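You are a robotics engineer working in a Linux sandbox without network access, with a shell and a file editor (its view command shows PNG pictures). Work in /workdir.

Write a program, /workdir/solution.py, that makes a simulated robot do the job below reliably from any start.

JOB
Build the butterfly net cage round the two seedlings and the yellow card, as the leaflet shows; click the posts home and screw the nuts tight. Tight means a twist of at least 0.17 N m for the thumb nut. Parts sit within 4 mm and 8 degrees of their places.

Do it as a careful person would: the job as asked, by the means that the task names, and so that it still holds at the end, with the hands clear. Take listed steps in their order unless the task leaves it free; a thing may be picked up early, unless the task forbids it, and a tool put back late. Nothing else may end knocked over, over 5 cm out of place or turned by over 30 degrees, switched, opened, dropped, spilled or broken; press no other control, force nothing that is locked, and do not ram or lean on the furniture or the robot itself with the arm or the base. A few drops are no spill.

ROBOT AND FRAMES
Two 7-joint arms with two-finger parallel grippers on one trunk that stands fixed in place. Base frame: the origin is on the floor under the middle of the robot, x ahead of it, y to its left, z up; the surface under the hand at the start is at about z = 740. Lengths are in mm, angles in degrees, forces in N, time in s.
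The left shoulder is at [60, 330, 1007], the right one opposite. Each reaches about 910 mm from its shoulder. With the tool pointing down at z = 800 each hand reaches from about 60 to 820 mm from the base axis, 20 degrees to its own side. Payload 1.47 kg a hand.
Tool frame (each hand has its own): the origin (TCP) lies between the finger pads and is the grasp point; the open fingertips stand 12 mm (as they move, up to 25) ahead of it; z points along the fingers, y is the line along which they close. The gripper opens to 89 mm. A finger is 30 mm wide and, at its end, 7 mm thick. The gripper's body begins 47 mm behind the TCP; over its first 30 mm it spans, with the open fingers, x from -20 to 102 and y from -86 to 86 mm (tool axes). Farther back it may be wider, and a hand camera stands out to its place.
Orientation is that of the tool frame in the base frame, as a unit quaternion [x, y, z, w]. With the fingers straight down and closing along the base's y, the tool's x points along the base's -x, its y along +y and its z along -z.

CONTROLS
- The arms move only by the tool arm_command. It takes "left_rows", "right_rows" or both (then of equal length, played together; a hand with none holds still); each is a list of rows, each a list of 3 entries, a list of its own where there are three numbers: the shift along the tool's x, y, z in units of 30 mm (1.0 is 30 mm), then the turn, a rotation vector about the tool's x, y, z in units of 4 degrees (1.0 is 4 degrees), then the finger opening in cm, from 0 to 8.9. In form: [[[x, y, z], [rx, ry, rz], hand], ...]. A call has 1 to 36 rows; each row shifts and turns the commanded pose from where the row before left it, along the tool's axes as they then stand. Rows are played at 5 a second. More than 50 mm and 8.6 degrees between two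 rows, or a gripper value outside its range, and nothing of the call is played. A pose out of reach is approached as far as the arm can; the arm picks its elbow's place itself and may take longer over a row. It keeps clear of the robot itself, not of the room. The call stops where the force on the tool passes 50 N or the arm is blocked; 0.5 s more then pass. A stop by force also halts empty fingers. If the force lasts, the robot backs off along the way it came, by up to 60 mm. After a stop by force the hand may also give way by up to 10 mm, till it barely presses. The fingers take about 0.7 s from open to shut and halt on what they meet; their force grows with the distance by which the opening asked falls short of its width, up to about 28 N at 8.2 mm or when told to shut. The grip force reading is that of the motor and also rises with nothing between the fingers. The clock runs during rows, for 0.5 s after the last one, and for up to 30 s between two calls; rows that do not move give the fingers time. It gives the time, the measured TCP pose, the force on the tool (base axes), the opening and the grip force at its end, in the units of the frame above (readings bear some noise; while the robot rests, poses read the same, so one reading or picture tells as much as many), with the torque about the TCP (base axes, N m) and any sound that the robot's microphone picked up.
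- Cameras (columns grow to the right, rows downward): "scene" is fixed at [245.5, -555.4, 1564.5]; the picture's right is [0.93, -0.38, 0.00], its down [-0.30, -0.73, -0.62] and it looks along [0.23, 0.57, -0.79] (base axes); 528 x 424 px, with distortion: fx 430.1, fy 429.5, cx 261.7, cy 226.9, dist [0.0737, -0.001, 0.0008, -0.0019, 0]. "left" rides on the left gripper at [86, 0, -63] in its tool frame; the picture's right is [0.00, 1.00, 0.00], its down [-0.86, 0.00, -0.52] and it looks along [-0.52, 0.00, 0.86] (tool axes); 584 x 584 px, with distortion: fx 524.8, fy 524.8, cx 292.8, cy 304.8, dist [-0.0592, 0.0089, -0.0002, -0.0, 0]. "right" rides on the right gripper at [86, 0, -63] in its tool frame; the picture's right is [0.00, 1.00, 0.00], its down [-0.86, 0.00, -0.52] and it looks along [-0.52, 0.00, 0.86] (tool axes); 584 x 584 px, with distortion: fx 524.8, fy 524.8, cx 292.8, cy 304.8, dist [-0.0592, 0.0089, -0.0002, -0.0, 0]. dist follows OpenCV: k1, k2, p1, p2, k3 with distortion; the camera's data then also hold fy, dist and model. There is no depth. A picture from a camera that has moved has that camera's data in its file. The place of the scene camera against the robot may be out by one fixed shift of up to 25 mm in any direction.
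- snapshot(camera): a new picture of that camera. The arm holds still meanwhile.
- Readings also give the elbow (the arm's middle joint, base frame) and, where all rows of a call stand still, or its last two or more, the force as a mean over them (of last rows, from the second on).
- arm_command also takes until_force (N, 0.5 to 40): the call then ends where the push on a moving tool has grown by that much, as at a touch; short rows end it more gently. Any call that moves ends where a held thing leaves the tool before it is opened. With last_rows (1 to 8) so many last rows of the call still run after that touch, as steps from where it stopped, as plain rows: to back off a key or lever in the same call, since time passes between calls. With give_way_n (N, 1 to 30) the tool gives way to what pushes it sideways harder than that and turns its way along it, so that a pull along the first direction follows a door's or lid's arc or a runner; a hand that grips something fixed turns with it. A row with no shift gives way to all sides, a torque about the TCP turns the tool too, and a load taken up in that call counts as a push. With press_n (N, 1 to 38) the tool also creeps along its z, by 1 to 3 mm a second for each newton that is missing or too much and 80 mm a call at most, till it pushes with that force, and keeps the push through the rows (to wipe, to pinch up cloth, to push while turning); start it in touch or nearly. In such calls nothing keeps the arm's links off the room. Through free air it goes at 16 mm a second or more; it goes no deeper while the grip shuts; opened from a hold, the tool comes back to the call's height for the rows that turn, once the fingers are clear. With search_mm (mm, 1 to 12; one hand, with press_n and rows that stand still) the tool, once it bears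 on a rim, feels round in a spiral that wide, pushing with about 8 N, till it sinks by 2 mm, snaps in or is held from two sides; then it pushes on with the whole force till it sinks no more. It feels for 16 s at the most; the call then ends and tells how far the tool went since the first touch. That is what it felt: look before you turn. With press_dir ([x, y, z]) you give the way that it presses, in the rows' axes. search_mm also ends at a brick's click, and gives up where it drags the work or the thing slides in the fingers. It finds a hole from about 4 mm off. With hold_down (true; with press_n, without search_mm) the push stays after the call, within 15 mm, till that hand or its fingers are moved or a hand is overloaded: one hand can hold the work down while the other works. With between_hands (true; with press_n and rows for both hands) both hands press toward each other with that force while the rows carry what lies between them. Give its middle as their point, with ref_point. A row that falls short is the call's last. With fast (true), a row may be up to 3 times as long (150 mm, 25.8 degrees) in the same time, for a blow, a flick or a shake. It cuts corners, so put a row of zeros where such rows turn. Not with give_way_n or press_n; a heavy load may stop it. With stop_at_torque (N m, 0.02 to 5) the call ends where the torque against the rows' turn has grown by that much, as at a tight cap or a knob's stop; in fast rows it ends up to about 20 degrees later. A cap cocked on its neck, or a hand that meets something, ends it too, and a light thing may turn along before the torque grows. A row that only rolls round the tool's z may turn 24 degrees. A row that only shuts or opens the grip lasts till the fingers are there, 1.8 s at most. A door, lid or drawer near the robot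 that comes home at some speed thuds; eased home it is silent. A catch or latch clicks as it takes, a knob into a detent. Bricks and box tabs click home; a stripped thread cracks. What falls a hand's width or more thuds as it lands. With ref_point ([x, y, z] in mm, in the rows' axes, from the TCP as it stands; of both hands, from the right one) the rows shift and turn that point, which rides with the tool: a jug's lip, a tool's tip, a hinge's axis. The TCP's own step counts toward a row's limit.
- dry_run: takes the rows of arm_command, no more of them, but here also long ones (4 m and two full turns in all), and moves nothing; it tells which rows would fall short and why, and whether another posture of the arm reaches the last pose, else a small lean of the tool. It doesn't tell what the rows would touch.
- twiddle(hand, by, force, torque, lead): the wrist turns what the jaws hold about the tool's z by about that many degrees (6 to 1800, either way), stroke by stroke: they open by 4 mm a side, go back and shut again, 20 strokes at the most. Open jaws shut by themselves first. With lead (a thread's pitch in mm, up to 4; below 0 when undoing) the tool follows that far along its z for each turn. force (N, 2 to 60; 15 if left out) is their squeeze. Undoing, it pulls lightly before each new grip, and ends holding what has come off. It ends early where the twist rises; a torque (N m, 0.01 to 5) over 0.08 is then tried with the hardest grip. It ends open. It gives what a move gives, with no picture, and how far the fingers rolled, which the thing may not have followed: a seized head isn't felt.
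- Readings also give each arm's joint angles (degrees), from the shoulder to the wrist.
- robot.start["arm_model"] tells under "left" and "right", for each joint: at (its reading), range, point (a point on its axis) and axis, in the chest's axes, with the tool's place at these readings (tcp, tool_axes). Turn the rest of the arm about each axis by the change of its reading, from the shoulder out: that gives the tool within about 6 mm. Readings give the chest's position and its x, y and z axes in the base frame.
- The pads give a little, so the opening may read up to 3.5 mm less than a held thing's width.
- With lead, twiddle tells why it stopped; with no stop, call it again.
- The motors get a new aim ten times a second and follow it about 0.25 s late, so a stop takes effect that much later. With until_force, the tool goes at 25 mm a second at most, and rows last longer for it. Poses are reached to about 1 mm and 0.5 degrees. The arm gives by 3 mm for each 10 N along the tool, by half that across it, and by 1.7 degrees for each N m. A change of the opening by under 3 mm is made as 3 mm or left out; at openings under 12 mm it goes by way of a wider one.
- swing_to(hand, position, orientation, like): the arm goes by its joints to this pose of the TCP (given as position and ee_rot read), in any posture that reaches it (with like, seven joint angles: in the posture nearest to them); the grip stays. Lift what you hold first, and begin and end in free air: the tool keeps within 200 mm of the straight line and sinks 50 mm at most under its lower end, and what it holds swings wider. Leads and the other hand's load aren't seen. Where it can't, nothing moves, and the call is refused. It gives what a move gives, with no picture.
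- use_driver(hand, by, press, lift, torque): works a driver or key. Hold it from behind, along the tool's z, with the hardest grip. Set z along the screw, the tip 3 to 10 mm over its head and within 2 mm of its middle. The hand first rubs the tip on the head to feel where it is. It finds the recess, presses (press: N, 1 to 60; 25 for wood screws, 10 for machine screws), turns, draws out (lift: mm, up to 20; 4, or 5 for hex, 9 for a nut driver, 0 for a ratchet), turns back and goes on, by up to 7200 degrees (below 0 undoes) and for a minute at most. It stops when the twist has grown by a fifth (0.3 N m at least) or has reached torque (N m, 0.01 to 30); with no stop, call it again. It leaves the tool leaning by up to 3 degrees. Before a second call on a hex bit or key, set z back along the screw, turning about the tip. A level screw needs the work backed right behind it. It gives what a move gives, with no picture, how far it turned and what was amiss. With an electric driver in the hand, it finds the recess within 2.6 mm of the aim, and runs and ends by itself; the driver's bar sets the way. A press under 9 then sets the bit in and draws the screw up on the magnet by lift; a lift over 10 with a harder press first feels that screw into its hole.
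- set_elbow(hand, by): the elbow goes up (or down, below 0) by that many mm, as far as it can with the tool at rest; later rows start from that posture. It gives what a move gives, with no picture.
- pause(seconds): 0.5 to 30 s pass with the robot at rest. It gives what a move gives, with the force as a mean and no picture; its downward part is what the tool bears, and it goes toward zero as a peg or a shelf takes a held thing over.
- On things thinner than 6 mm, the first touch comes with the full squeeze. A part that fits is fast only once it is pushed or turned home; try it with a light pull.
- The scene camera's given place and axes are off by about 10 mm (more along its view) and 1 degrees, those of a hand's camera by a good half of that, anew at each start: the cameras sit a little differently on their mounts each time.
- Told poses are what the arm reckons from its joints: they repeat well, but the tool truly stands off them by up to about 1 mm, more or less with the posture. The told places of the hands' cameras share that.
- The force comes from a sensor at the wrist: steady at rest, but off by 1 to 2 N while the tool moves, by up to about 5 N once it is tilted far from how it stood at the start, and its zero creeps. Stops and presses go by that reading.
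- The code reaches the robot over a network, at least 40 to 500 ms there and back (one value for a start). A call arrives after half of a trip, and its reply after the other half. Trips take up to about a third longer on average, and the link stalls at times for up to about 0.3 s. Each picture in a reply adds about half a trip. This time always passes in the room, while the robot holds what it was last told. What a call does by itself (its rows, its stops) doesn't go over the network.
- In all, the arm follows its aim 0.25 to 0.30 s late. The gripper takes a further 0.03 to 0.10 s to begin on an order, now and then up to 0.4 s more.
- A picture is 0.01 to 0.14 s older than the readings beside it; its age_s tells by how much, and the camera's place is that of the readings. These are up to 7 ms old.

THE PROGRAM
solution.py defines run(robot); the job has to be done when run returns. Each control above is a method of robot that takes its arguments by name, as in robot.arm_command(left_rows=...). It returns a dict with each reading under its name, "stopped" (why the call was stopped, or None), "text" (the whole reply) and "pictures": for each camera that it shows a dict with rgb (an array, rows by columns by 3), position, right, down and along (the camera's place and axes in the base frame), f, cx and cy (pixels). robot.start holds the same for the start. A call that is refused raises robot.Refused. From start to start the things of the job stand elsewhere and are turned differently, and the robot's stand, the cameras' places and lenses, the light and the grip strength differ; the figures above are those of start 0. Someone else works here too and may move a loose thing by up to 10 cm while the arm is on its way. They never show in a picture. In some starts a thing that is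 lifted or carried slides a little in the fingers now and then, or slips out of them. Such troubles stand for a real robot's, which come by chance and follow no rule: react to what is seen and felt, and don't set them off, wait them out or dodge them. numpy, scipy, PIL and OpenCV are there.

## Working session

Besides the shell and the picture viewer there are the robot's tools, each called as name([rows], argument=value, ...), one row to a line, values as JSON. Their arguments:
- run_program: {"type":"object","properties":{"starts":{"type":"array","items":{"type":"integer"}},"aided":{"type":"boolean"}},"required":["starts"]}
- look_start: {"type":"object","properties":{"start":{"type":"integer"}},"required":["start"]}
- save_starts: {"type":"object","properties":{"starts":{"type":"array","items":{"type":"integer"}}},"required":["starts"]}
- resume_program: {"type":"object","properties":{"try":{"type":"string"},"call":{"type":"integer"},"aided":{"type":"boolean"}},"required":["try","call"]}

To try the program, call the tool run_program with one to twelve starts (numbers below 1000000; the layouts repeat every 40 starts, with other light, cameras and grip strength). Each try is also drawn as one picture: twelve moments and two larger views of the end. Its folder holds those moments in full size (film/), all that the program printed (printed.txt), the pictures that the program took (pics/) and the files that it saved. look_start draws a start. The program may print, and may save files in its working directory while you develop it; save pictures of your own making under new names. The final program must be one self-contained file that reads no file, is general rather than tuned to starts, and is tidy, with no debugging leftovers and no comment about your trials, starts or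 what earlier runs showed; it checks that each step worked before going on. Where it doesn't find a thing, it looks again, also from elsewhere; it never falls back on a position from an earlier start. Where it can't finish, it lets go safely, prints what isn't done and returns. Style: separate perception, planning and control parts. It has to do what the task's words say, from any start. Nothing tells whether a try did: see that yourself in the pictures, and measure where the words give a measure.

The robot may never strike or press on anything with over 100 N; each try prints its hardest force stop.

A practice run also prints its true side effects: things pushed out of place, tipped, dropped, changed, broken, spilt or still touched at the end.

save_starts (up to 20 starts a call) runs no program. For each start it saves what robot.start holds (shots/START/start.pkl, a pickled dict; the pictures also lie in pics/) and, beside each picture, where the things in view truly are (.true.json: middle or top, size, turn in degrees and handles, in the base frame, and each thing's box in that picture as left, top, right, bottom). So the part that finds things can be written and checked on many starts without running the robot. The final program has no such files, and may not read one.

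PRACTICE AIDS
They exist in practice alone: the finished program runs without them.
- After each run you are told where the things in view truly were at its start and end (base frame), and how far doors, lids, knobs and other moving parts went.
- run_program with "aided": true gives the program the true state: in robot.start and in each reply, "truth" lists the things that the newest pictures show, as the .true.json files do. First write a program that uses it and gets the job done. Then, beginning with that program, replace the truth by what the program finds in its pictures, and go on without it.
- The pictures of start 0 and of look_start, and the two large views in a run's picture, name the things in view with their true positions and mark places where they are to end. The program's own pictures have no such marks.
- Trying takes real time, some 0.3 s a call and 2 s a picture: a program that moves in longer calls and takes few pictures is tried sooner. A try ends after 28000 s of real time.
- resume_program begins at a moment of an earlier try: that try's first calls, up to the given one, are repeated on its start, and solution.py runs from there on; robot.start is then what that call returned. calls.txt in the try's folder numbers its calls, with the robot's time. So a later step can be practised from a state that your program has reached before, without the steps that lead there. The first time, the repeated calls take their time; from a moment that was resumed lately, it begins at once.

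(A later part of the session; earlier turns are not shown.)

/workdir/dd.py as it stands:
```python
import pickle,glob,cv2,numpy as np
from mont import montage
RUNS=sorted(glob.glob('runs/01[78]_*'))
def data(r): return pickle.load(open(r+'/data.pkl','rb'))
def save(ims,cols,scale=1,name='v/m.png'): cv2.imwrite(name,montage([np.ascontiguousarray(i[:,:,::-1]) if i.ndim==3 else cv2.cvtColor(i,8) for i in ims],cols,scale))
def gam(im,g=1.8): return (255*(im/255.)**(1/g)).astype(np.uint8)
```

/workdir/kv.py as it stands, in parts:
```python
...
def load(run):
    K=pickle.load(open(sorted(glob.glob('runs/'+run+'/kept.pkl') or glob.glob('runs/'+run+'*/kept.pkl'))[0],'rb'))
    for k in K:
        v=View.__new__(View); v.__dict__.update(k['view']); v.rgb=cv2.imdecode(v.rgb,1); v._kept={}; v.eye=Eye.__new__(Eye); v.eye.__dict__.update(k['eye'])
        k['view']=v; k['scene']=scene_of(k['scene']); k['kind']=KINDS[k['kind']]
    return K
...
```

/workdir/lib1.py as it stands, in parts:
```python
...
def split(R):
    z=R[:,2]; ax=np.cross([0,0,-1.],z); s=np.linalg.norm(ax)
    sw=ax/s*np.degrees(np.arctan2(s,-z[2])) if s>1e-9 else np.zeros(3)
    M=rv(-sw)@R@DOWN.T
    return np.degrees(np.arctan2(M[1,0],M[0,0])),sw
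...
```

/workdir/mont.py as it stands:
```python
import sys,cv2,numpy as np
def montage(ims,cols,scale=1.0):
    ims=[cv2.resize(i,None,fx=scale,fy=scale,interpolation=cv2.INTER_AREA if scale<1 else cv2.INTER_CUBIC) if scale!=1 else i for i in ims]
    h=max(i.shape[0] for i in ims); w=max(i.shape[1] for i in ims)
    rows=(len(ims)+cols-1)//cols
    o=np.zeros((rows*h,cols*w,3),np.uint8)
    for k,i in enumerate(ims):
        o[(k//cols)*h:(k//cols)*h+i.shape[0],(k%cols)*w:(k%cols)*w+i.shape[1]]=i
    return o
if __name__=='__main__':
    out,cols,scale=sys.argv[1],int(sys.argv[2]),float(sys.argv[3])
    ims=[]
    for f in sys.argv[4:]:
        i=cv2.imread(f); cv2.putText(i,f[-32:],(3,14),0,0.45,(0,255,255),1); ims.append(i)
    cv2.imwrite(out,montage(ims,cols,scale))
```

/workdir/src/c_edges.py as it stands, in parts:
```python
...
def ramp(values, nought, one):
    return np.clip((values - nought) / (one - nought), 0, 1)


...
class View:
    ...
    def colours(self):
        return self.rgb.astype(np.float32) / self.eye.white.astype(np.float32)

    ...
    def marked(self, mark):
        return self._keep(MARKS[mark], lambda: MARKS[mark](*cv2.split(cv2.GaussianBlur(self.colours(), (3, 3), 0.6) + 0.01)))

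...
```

```bash
cd /workdir && sed -n 331,620p src/g_job.py
```

```text
        note("held", fit, place_of(self.move.grasp @ held), turn_of(self.move.grasp @ held), arm.opening)  # dev
        keep(view, "hover", self.scene, kind, self.held, self.move.target)  # dev
        if fit.share > 0.5:
            self.hold(held)
        return view

    def aim(self, entry):
        """Hover over a seat, and make sure of where the cage stands."""
        kind, view = self.move.part.kind, self.hover(entry)
        if kind is not ROOF and not self.bench.locate_cage(view, [(kind.shape, view.tool @ self.held)]):
            self.bench.find_cage(self.arm)
            view = self.hover(entry)
            self.bench.locate_cage(view, [(kind.shape, view.tool @ self.held)])

    def come_down_to(self, height, force):
        """Bring the held part down from where it hovers to a height over its target, unless it bears before."""
        arm, start = self.arm, shift(z=height) @ self.goal()
        above = [shift(z=z) @ start for z in np.arange(self.height_left() - height, 0, -4)]
        arm.follow([next((pose for pose in above if in_reach(arm.side, pose)), start)])
        if not arm.feel_to(start, force, 5.0) or distance(arm.pose, start) < 3:
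            arm.settle(start)

    def sink(self, step):
        """Go on straight down until the held part bears, or is low enough to be let go."""
        lowest = shift(z=(self.move.drop or -3) - self.height_left()) @ self.arm.pose
        self.arm.feel_to(lowest, self.move.how.push, step)
        note("lowered", self.height_left(), self.arm.reading("force"), place_of(self.arm.pose) - place_of(self.goal()))  # dev

    def plug_in(self, entry):
        """Lower the held part, and feel round for the way in if it lands on a rim."""
        how, drop = self.move.how, self.move.drop
        self.come_down_to(entry + 3, how.push)
        self.arm.feel_to(shift(z=drop or -3) @ self.goal(), how.push, 2.0)
        note("lowered", self.height_left(), self.arm.reading("force"), place_of(self.arm.pose) - place_of(self.goal()))  # dev
        if self.height_left() > drop + how.inside:
            self.arm.press(8, rows=2, search_mm=4)
            note("searched", self.height_left(), place_of(self.arm.pose) - place_of(self.goal()))  # dev
            if self.height_left() > drop + how.inside / 2 and self.move.part.kind is not NUT:
                self.sink(3.0)

    def slide_in(self, entry):
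        """Try a panel at and beside its place until it passes the rim. A firm push on one end would swing it."""
        arm, clear = self.arm, entry + STUD + 4
        self.come_down_to(clear, POKE_FORCE)
        for offset in POKES:
            aim = self.scene.base @ self.move.target @ shift(*offset) @ inverse(self.held)
            if self.height_left() < clear - 2:
                arm.follow([shift(z=clear - self.height_left()) @ arm.pose])
            arm.settle(shift(z=clear) @ aim)
            arm.feel_to(shift(z=entry - 12) @ aim, POKE_FORCE, 3.0)
            note("poked", self.height_left(), offset)  # dev
            if self.height_left() < entry - 2:
                break
        else:
            return
        for _ in range(3):
            self.sink(4.0)
            if self.height_left() < self.move.drop + self.move.how.inside / 2:
                return
            arm.press(3, rows=5, give_way_n=1)
            note("pressed", self.height_left(), arm.reading("force"))  # dev

    def insert(self, entry, approach):
        """Set the held part into its target."""
        kind, drop, inside = self.move.part.kind, self.move.drop, self.move.how.inside
        for _ in range(3):
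            approach(entry)
            if kind in PANELS:
                self.slide_in(entry)
            else:
                self.plug_in(entry)
            if 3 < self.height_left() < inside and not drop:
                self.arm.press(6, give_way_n=1.5)
                note("pressed", self.height_left(), self.arm.reading("force"))  # dev
            self.check_hold()
            if self.height_left() < drop + inside:
                return
        raise Mishap(f"the {kind.name} does not go in")

    def let_go(self):
        self.arm.set_fingers(self.move.opening)
        self.hold(None)

    def click_home(self, snaps):
        """Push a post that is held in its socket until it clicks. Its stud bears on the palm."""
        arm, link = self.arm, self.bench.link
        if link.snaps == snaps:
            arm.feel_to(shift(z=-36) @ arm.pose, 34 - max(arm.reading("force")[2], 0), 1.5)
            note("pushed", self.height_left(), arm.reading("force"), link.snaps - snaps)  # dev
        if link.snaps == snaps:
            arm.press(38, 15, give_way_n=1.5)
            note("pressed", self.height_left(), arm.reading("force"), link.snaps - snaps)  # dev
        if link.snaps == snaps:
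            arm.feel_to(shift(z=-4) @ arm.pose, 8, 0.5)
            note("pushed", self.height_left(), arm.reading("force"), link.snaps - snaps)  # dev
        if abs(arm.reading("force")[2]) > 8:
            arm.unload()
        if link.snaps == snaps and not arm.is_anchored():
            raise Mishap("a post does not click home")

    def set_down(self):
        """Stand the held part on the board, or in its holder."""
        kind = self.move.part.kind
        self.insert(kind.holder.box.top[0, 2] + 1 if kind.holder else 6, self.hover)
        self.let_go()
        self.scene.loose.append(Part(kind, self.scene.base @ self.move.target))

    def relocate(self, parts, is_good):
        """Stand one of some parts on a free spot."""
        for look_again, part in itertools.product((False, True), parts):
            if look_again:
                self.bench.examine(part, self.bench.nearest_arms(part.middle)[0], None)
            move = self.choose(interim_moves(self.scene, part, is_good))
            if move:
                self.take(move)
                self.set_down()
                return
        raise Mishap(f"no {parts[0].kind.name} can be got at")

    def put_back(self):
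        """Put the held part back where it was, or look for it if it fell."""
        part = self.move.part
        if self.holds():
            self.move = replace(self.move, target=inverse(self.scene.base) @ part.pose @ self.move.rock, drop=0.0)
            try:
                return self.set_down()
            except Mishap as mishap:
                print(f"Putting it back failed: {mishap}.")
                note("PUT BACK FAILED", mishap)  # dev
        where = place_of(self.arm.pose @ self.held)
        if self.holds():
            self.arm.feel_to(shift(z=self.scene.ground(where) - where[2]) @ self.arm.pose, 4, 5.0)
        self.let_go()
        self.bench.search(part.kind, where)

    def recover(self):
        """After a mishap, get both hands empty and clear of the work."""
        try:
            if self.held is not None:
                self.put_back()
            for arm in self.bench.arms.values():
                if arm.opening > arm.order + 1.5:
                    arm.set_fingers(min(arm.opening + 15, OPEN))
                self.bench.rest(arm)
        except Mishap as mishap:
            print(f"Getting clear failed: {mishap}.")
            note("RECOVER FAILED", mishap)  # dev

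    def attempt(self, step, *arguments):
        """Try a step until it is done; it returns False when it only came nearer to that."""
        self.failed, effort = [], 0.0
        while effort < ATTEMPTS:
            try:
                if step(*arguments):
                    return
                effort += 0.4
            except Moved as mishap:
                print(f"Planning again: {mishap}.")
                note("MOVED", mishap)  # dev
                effort += 0.4
            except Mishap as mishap:
                print(f"Trying again: {mishap}.")
                note("MISHAP", mishap)  # dev
                effort += 1
                self.failed += [self.move] * bool(self.move)
                self.recover()
        raise Mishap("a step does not succeed")

    def loose(self, kind):
        if not any(part.kind is kind for part in self.scene.loose):
            self.bench.search(kind, place_of(self.scene.base))
        parts = [part for part in self.scene.loose if part.kind is kind]
        if not parts:
            raise Mishap(f"a {kind.name} is not to be found")
        return parts

    def fill_seat(self, kind, seat):
        """Put a part into a seat; returns False if one had to be stood elsewhere first."""
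        def plan(parts):
            return moves(self.scene, parts, seat, HANDLING[kind].drop)

        parts = self.loose(kind)
        move = self.choose(plan([part for part in parts if is_upright(part)]))
        if not move:
            if kind not in (SEEDLING, POST, NUT):
                raise Mishap(f"no {kind.name} can be got at")
            self.relocate(parts, lambda part: plan([part]))
            return False
        if kind is ROOF:
            self.bench.look_at_cage(self.bench.arms[move.side], seat, 330, self.scene.base @ move.target @ move.grasp)
        self.take(move)
        snaps = self.bench.link.snaps
        self.insert(HANDLING[kind].entry, self.aim)
        if kind is POST:
            self.click_home(snaps)
        self.let_go()
        self.scene.built.append((kind, seat))
        return True

    def check_seat(self, kind, seat):
        """Look whether a part sits in its seat. If it is seen elsewhere, the seat counts as empty."""
        top = seat @ shift(z=HANDLING[kind].height)
        for like in (self.arm.pose @ turn(y=-15), None):
            view = self.bench.look_at_cage(self.arm, top, 330 if kind is ROOF else 240, like)
            off, fit = fit_seated(kind, seat, view, self.scene)
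            note("seated", kind.name, fit, place_of(off), turn_of(off))  # dev
            keep(view, "seated", self.scene, kind, None, seat)  # dev
            if fit.share > (0.3 if kind is SEEDLING else 0.55) and np.linalg.norm(place_of(off)[:2]) < 3.5:
                return
        if self.bench.search(kind, place_of(self.scene.base @ seat), 1, 330):
            self.vacate(seat)
            raise Mishap(f"the {kind.name} has not stayed in its seat")
        self.unseen.append(kind)

    def vacate(self, seat):
        self.scene.built = [entry for entry in self.scene.built if entry[1] is not seat]

    def tighten(self, seat):
        """Screw a nut down until it is tight."""
        for side, grasp, angle in stroke_plans(self.scene, seat)[:300:10]:
            arm, start = self.bench.arms[side], self.scene.base @ seat @ grasp
            arc = [turned_about(place_of(self.scene.base @ seat), (0, 0, -by), start) for by in range(0, angle + 1, 18)]
            self.bench.make_room(arm)
            if arm.reaches(self.bench.way_over(arm, start, self.bench.heights()), arc):
                break
        else:
            raise Mishap("no hand can turn a nut")
        self.bench.look_at_cage(arm, seat @ shift(z=NUT_HEIGHT), 200, start)
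        axis, start = place_of(self.scene.base @ seat), self.scene.base @ seat @ grasp
        note("tighten", side, angle, yaw_and_swing(start))  # dev
        arm.set_fingers(HANDLING[NUT].wide)
        self.reach_down(arm, start, 25)
        screwing = Screwing(arm, axis, start, angle)
        tight = screwing.run()
        note("tight", tight, screwing.twist())  # dev
        if not tight:
            raise Mishap("a nut does not get tight")

    def complete_seat(self, kind, seat):
        if not any(entry[1] is seat for entry in self.scene.built) and not self.fill_seat(kind, seat):
            return False
        self.check_seat(kind, seat)
        if kind is NUT:
            self.tighten(seat)
        return True

    def lay_out_nuts(self):
        """Stand a nut elsewhere if the finished cage would be in the way of taking it."""
        self.bench.search(NUT, place_of(self.scene.base))
        later = finished(self.scene)
        awkward = [part for part in later.loose if not is_upright(part) or not can_be_picked(later, part)]
        if awkward:
            self.relocate(awkward, lambda part: can_be_picked(later, part))
        return not awkward

    def build(self):
        for kind, seats in LEAFLET:
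            if kind is POST:
                with suppress(Mishap):      # a nut that cannot be got at now gets more tries in its turn
                    self.attempt(self.lay_out_nuts)
            for seat in sorted(seats, key=lambda seat: -(self.scene.base @ seat)[0, 3]):
                self.unseen = []
                self.attempt(self.complete_seat, kind, seat)
                if not self.unseen:
                    yield kind


def run(robot):
    bench, left_to_do = Bench(robot), dict(NEEDED)
    start_dev(bench)  # dev
    try:
        bench.survey()
        for kind in Builder(bench).build():
            left_to_do[kind] -= 1
    except Mishap as mishap:
        print(f"Giving up: {mishap}.")
    for arm in bench.arms.values():
        try:
            bench.rest(arm)
        except Mishap as mishap:
            print(f"Not at rest: {mishap}.")
    undone = [f"{count} x {kind.name}" for kind, count in left_to_do.items() if count]
    print(f"Not done: {', '.join(undone)}." if undone else "The cage is built.")
```

```bash
cd /workdir && cat t44.py kv.py pl.py | head -120; ls runs | tail -30; python3 t44.py 048 1 && ls -la v/m.png
```

```text
from kv import *
ims=[]
for d in sorted(glob.glob('runs/'+sys.argv[1]+'*')):
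    K=[k for k in load(d[5:]) if k['tag']=='drop']
    if not K: print(d,'no drop'); continue
    for g in range(0,len(K),4):
        k=K[g+int(sys.argv[2])] if len(K)>g+int(sys.argv[2]) else K[g]
        im=cv2.resize(gam(k['view'].rgb,1.2),(380,380),interpolation=cv2.INTER_AREA); cv2.putText(im,d[-3:]+' '+k['kind'].name,(4,16),0,.55,(255,255,0),2); ims.append(im)
        print(d[-3:],[l.split('DROPPED')[1].strip() for l in open(d+'/log.txt') if 'DROPPED' in l][g//4],K[g]['call'],len(K))
save(ims,4)
from pl import *
import pl
KINDS={k.name:k for k in NEEDED}
def scene_of(s):
    return Scene(rigid(s['base']),s['board'],[(KINDS[n].holder,p) for n,p in s['holders']],[Part(KINDS[n],p) for n,p in s['loose']],[(KINDS[n],p) for n,p in s['built']])
def load(run):
    K=pickle.load(open(sorted(glob.glob('runs/'+run+'/kept.pkl') or glob.glob('runs/'+run+'*/kept.pkl'))[0],'rb'))
    for k in K:
        v=View.__new__(View); v.__dict__.update(k['view']); v.rgb=cv2.imdecode(v.rgb,1); v._kept={}; v.eye=Eye.__new__(Eye); v.eye.__dict__.update(k['eye'])
        k['view']=v; k['scene']=scene_of(k['scene']); k['kind']=KINDS[k['kind']]
    return K
def shown(view,g=1.3,scale=1):
    im=cv2.resize(gam(view.rgb,g),None,fx=scale,fy=scale,interpolation=cv2.INTER_CUBIC); return mark(im,view,scale)
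def mark(im,view,scale=1,good=(0,0,255)):
    k=0
    for T,seen in zip(LAST['traces'],LAST['seen']):
        m=LAST['misses'][k:k+len(T.points)]; k+=len(m)
        if T.view is view:
            for p,e in zip(T.project(seen),m): cv2.circle(im,tuple(np.int32(((p+.5)*scale-.5)*16)),24,good if abs(e)<1.2 else (255,0,255) if e<90 else (255,0,0),-1,cv2.LINE_AA,4)
    return im
import pickle,glob,sys
src=''.join(open('src/'+f).read() for f in sorted(__import__('os').listdir('src')) if f[1]=='_')
DEBUG=False
exec(compile(src,'built','exec'))
from dd import *
np.set_printoptions(precision=2,suppress=True,linewidth=200)
def views(d):
    eyes={}
    for v in d['views']:
        if v['hand'] not in eyes: eyes[v['hand']]=Eye(v['pic'],v['tool'])
    out=[]
    for v in d['views']:
        w=View(v['pic'],eyes[v['hand']],v['tool'][:3,3],v['opening']); w.tag=v['tag']; w.hand=v['hand']; out.append(w)
    return out
def draw(view,traces,miss=None,scale=2,crop=None,g=1.3):
    im=cv2.resize(gam(view.rgb,g),None,fx=scale,fy=scale,interpolation=cv2.INTER_CUBIC)
    for t in traces:
        m=np.abs(np.sum((t.found-t.pixels)*t.across,1))+99*(t.strength<EDGE_SLOPE)
        for p,e in zip(t.pixels,m): cv2.circle(im,tuple(np.int32(((p+.5)*scale-.5)*16)),int(16*1.2),(0,255,255) if e<1 else (255,0,255),-1,cv2.LINE_AA,4)
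    if crop:
        c=np.clip(np.vstack([t.pixels for t in traces if len(t.pixels)] or [[292,292]]).mean(0),crop,584-crop); x,y=np.int32(c*scale); r=int(crop*scale); im=im[y-r:y+r,x-r:x+r]
    return im
def cviews(r):
    d=data(r); V=views(d); C=pickle.load(open('cals.pkl','rb'))
    for v in V: v.eye.mount,v.eye.white=C[r,v.hand]
    return d,V
def crop(v,p,mm=25,size=300,g=1.6):
    c=v.project(np.array(p,float)); z=apply(inverse(v.camera),p)[2]; s=size/(2*mm*524.8/z)
    M=np.array([[s,0,size/2-s*c[0]],[0,s,size/2-s*c[1]]]); return cv2.warpAffine(gam(v.rgb,g),M,(size,size),flags=cv2.INTER_CUBIC),M
def overlay(f,c,mm,size=330,g=1.4):
    ims=[];k=0;byview={}
    for T,seen in zip(f.traces,f.seen):
        m=f.misses[k:k+len(T.points)]; k+=len(m); v=T.view
        if id(v) not in byview: byview[id(v)]=crop(v,c,mm=mm,size=size,g=g)
        im,M=byview[id(v)]
        for p,e in zip(T.project(seen),m): cv2.circle(im,tuple(np.int32((M@[*p,1])*16)),22,(0,0,255) if abs(e)<1.2 else (255,0,255) if e<90 else (255,0,0),-1,cv2.LINE_AA,4)
    return [im for im,M in byview.values()]
041_start192
041_start196
041_start198
042_start192
043_start192
044_start192
045_start192
046_start192
047_start200
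047_start202
047_start204
047_start206
047_start207
047_start208
047_start209
047_start211
047_start212
047_start214
047_start215
047_start218
048_start219
048_start220
048_start221
048_start222
048_start223
048_start224
048_start226
048_start228
048_start230
048_start233
219 yellow card 0.20 [ 640.4 -275.9  912.5] 118 8
219 corner post 0.80 [593.   38.1 859.8] 336 8
220 yellow card 1.00 [599.5  80.8 818.7] 115 8
220 corner post 0.54 [522.   -4.8 841.9] 346 8
221 yellow card 0.92 [499.5  79.3 819.7] 112 8
221 corner post 1.00 [454.4  -1.8 830.7] 332 8
222 yellow card 0.85 [499.5 -90.1 819.2] 119 8
222 corner post 0.77 [ 457.5 -149.5  828.3] 345 8
223 yellow card 0.57 [ 645.8 -164.6  872.7] 111 8
223 corner post 1.00 [ 708.7 -114.7  829.1] 233 8
224 yellow card 0.54 [543.9 -68.7 910.4] 110 8
224 corner post 0.94 [503.3 161.6 829.5] 316 8
226 yellow card 0.30 [ 442.4 -232.9  912. ] 110 8
226 corner post 1.00 [403.7 111.3 829.1] 320 8
228 yellow card 0.71 [447.3 -11.7 831.2] 114 8
228 corner post 0.21 [ 348.9 -174.5  951.1] 228 8
230 yellow card 0.57 [ 445.3 -111.1  836.6] 119 8
230 corner post 0.25 [ 359.3 -204.6  952.5] 234 8
233 yellow card 0.47 [ 544.6 -152.2  912.3] 109 8
233 corner post 0.56 [476.7 -52.9 956.4] 326 8
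-rw-r--r-- 1 agent agent 4241898 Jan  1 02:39 v/m.png
```

View /workdir/v/m.png

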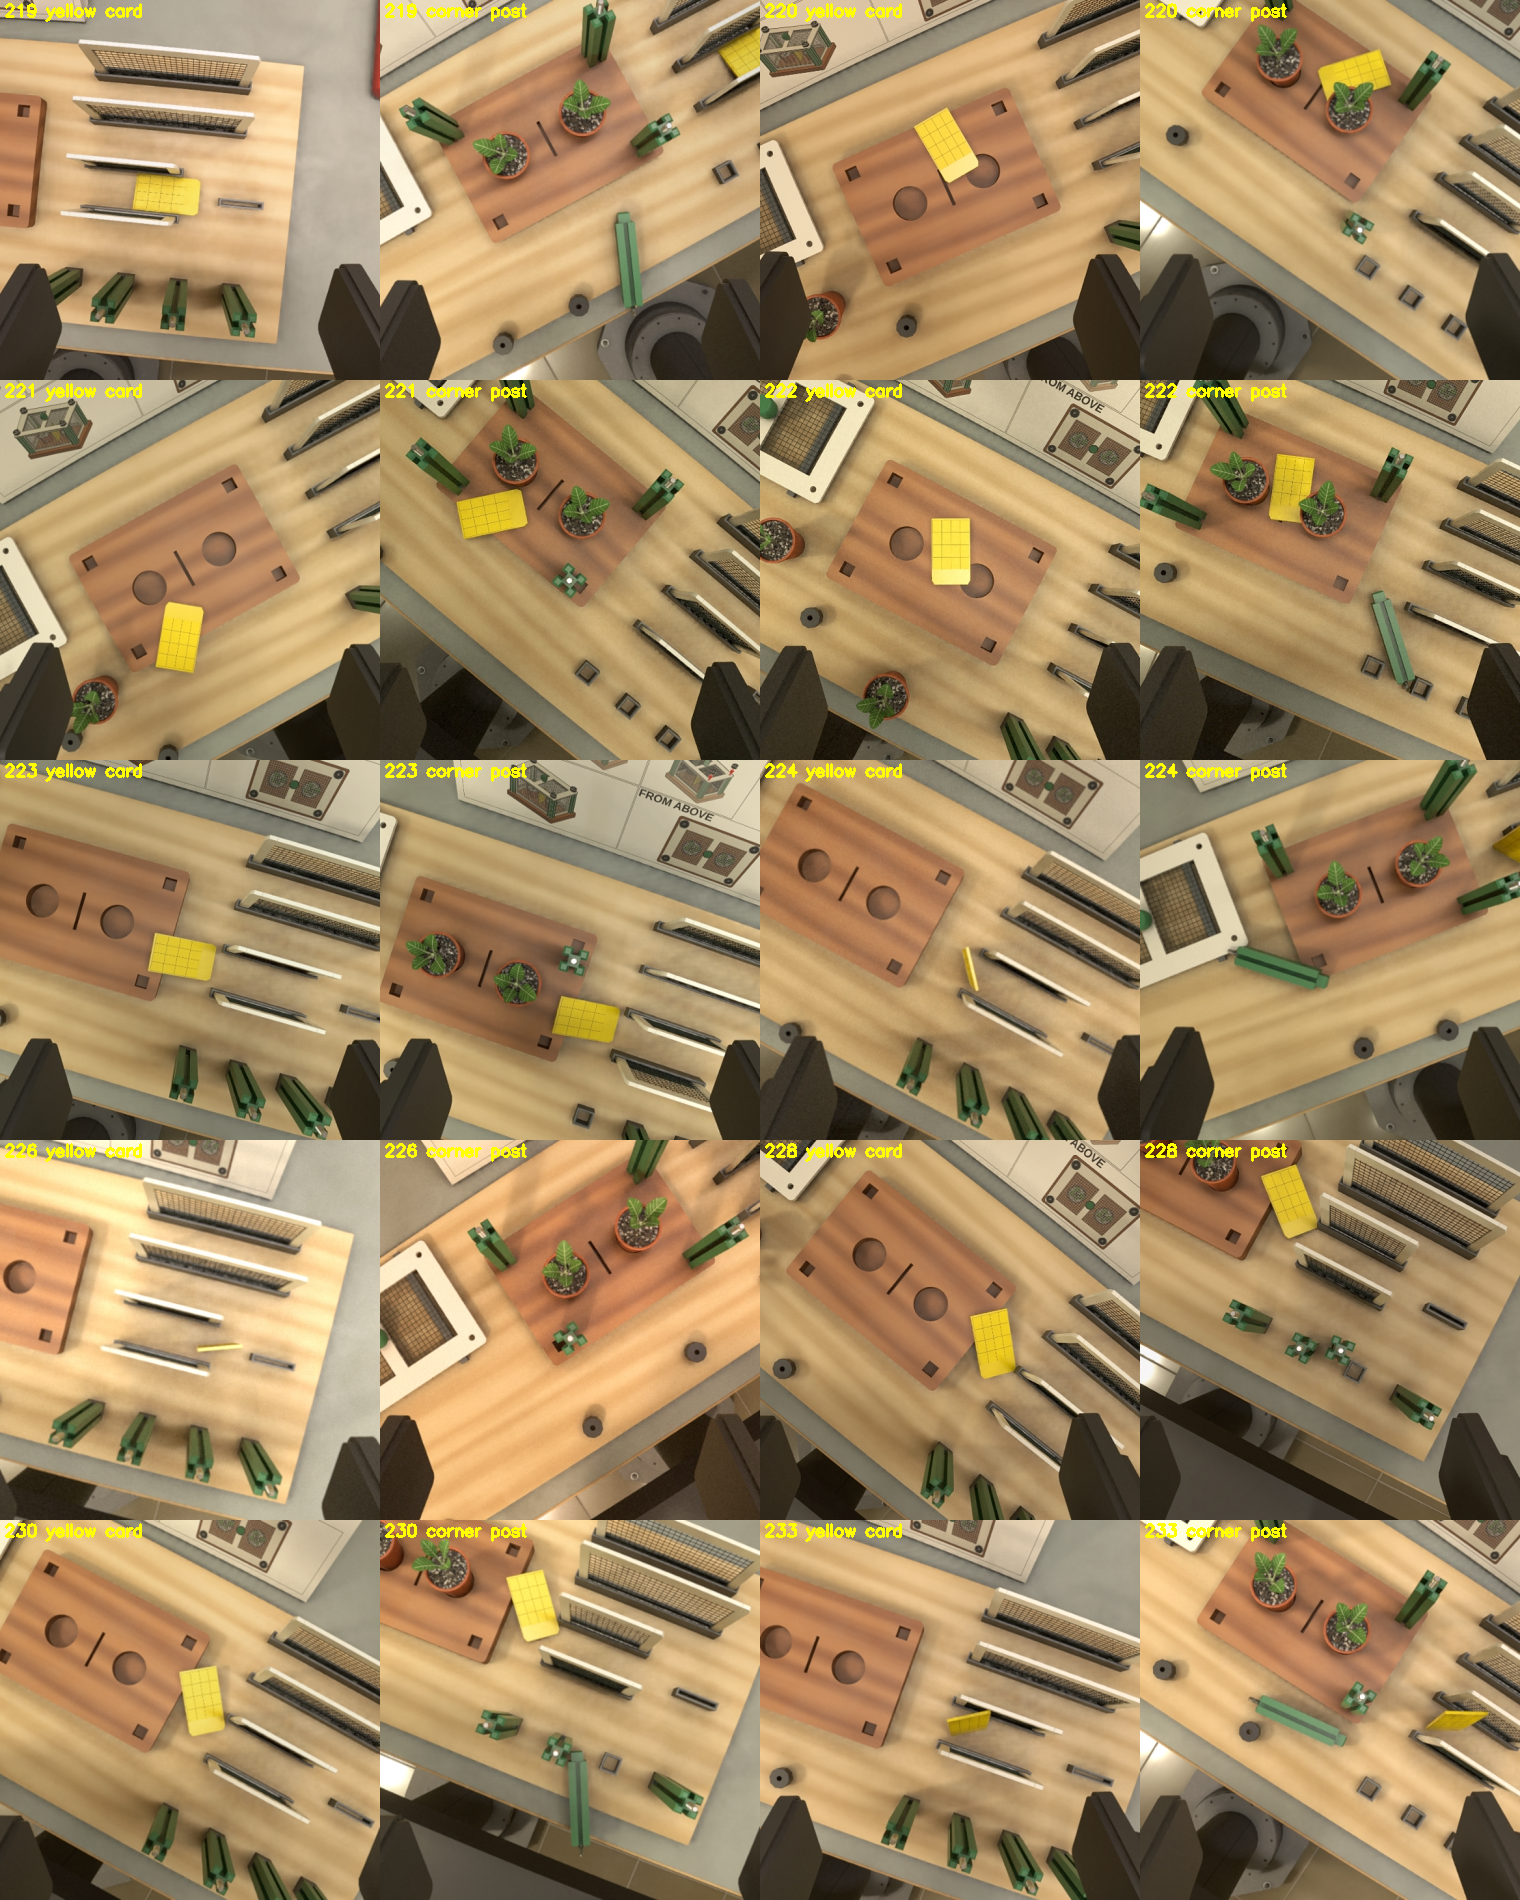

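```bash
cd /workdir && cp -r src src_bak6 && cat ed.py dd.py && python3 - <<'E'
from kv import *
K=[k for k in load('048_start223') if k['tag']=='drop']
print([t for t in K[3]['truth'] if 'card' in str(t.get('name'))])
K=[k for k in load('047_start200') if k['tag']=='drop']
print([t for t in K[3]['truth'] if 'panel' in str(t.get('name'))])
E
python3 t44.py 047 1 >/dev/null
```

```text
def sub(path,a,b):
    path='/workdir/src/'+path; s=open(path).read(); assert s.count(a)==1,(path,s.count(a),a); open(path,'w').write(s.replace(a,b))
def cut(path,a,b,new):
    path='/workdir/src/'+path; s=open(path).read(); i=s.index(a); j=s.index(b,i) if b else len(s); open(path,'w').write(s[:i]+new+s[j:])
import pickle,glob,cv2,numpy as np
from mont import montage
RUNS=sorted(glob.glob('runs/01[78]_*'))
def data(r): return pickle.load(open(r+'/data.pkl','rb'))
def save(ims,cols,scale=1,name='v/m.png'): cv2.imwrite(name,montage([np.ascontiguousarray(i[:,:,::-1]) if i.ndim==3 else cv2.cvtColor(i,8) for i in ims],cols,scale))
def gam(im,g=1.8): return (255*(im/255.)**(1/g)).astype(np.uint8)
[{'name': 'yellow pest card', 'centre': [645.0, -154.0, 764.0], 'size': [45.0, 3.0, 78.0], 'yaw': 5.0, 'tilt': 73, 'foot_top_z': [750.0, 777.0]}]
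[{'name': 'long net panel', 'centre': [629.0, -290.0, 799.0], 'size': [178.0, 4.0, 99.0], 'yaw': -90.0, 'tilt': 0, 'foot_top_z': [750.0, 849.0]}, {'name': 'long net panel', 'centre': [569.0, -229.0, 773.0], 'size': [178.0, 4.0, 99.0], 'yaw': -94.0, 'tilt': 89, 'foot_top_z': [770.0, 777.0]}, {'name': 'short net panel', 'centre': [516.0, -112.0, 817.0], 'size': [108.0, 4.0, 99.0], 'yaw': -180.0, 'tilt': 0, 'foot_top_z': [768.0, 867.0]}, {'name': 'short net panel', 'centre': [515.0, 78.0, 817.0], 'size': [108.0, 4.0, 99.0], 'yaw': -180.0, 'tilt': 0, 'foot_top_z': [768.0, 867.0]}]
```

View /workdir/v/m.png

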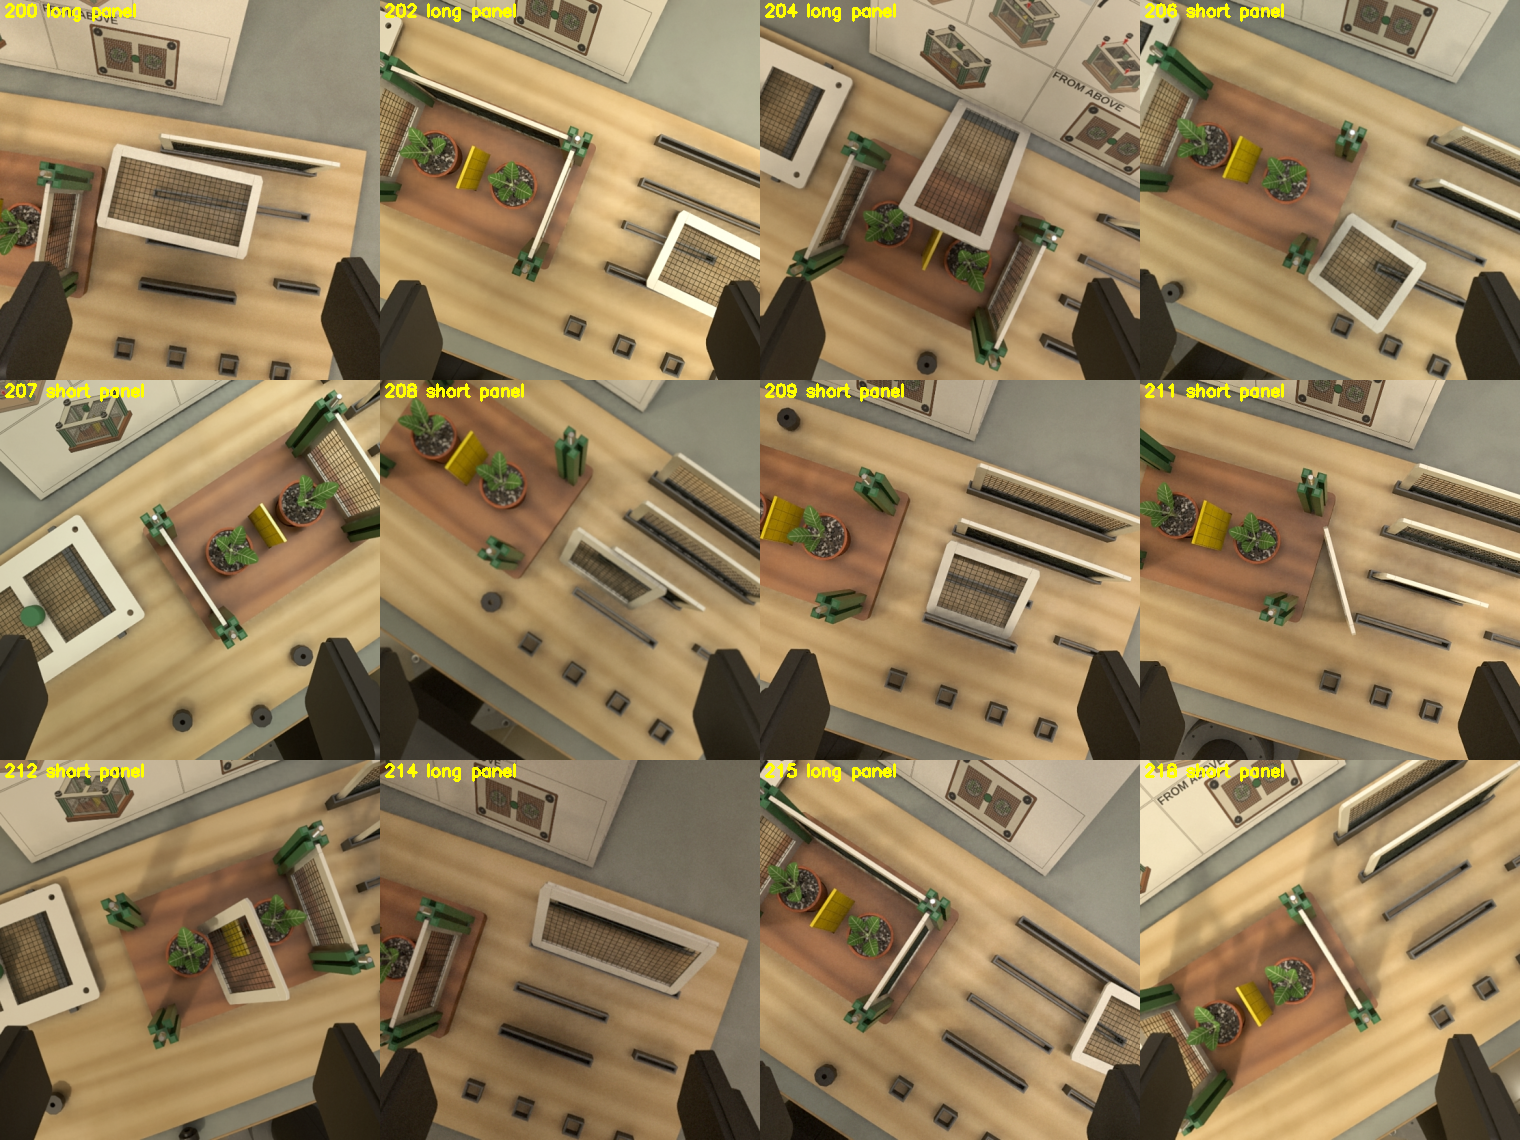

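```bash
cd /workdir && cat > t46.py <<'E'
from kv import *
ims=[]
for d,i in (('047_start208',0),('047_start208',1),('047_start204',1),('047_start214',2),('047_start212',3),('047_start209',2)):
    K=[k for k in load(d) if k['tag']=='drop']; v=K[i]['view']
    r,g,b=cv2.split(cv2.GaussianBlur(v.colours(),(3,3),.6)+.01)
    for im in (v.rgb, np.uint8(255*v.marked('white')), np.uint8(255*ramp(b/r,1.0,2.0)), np.uint8(255*ramp(b/r,1.2,1.45)*ramp(b,.75,1.05))):
        ims.append(cv2.resize(im,(330,330),interpolation=cv2.INTER_AREA))
save(ims,4)
E
python3 t46.py
```

```text
(no output)
```

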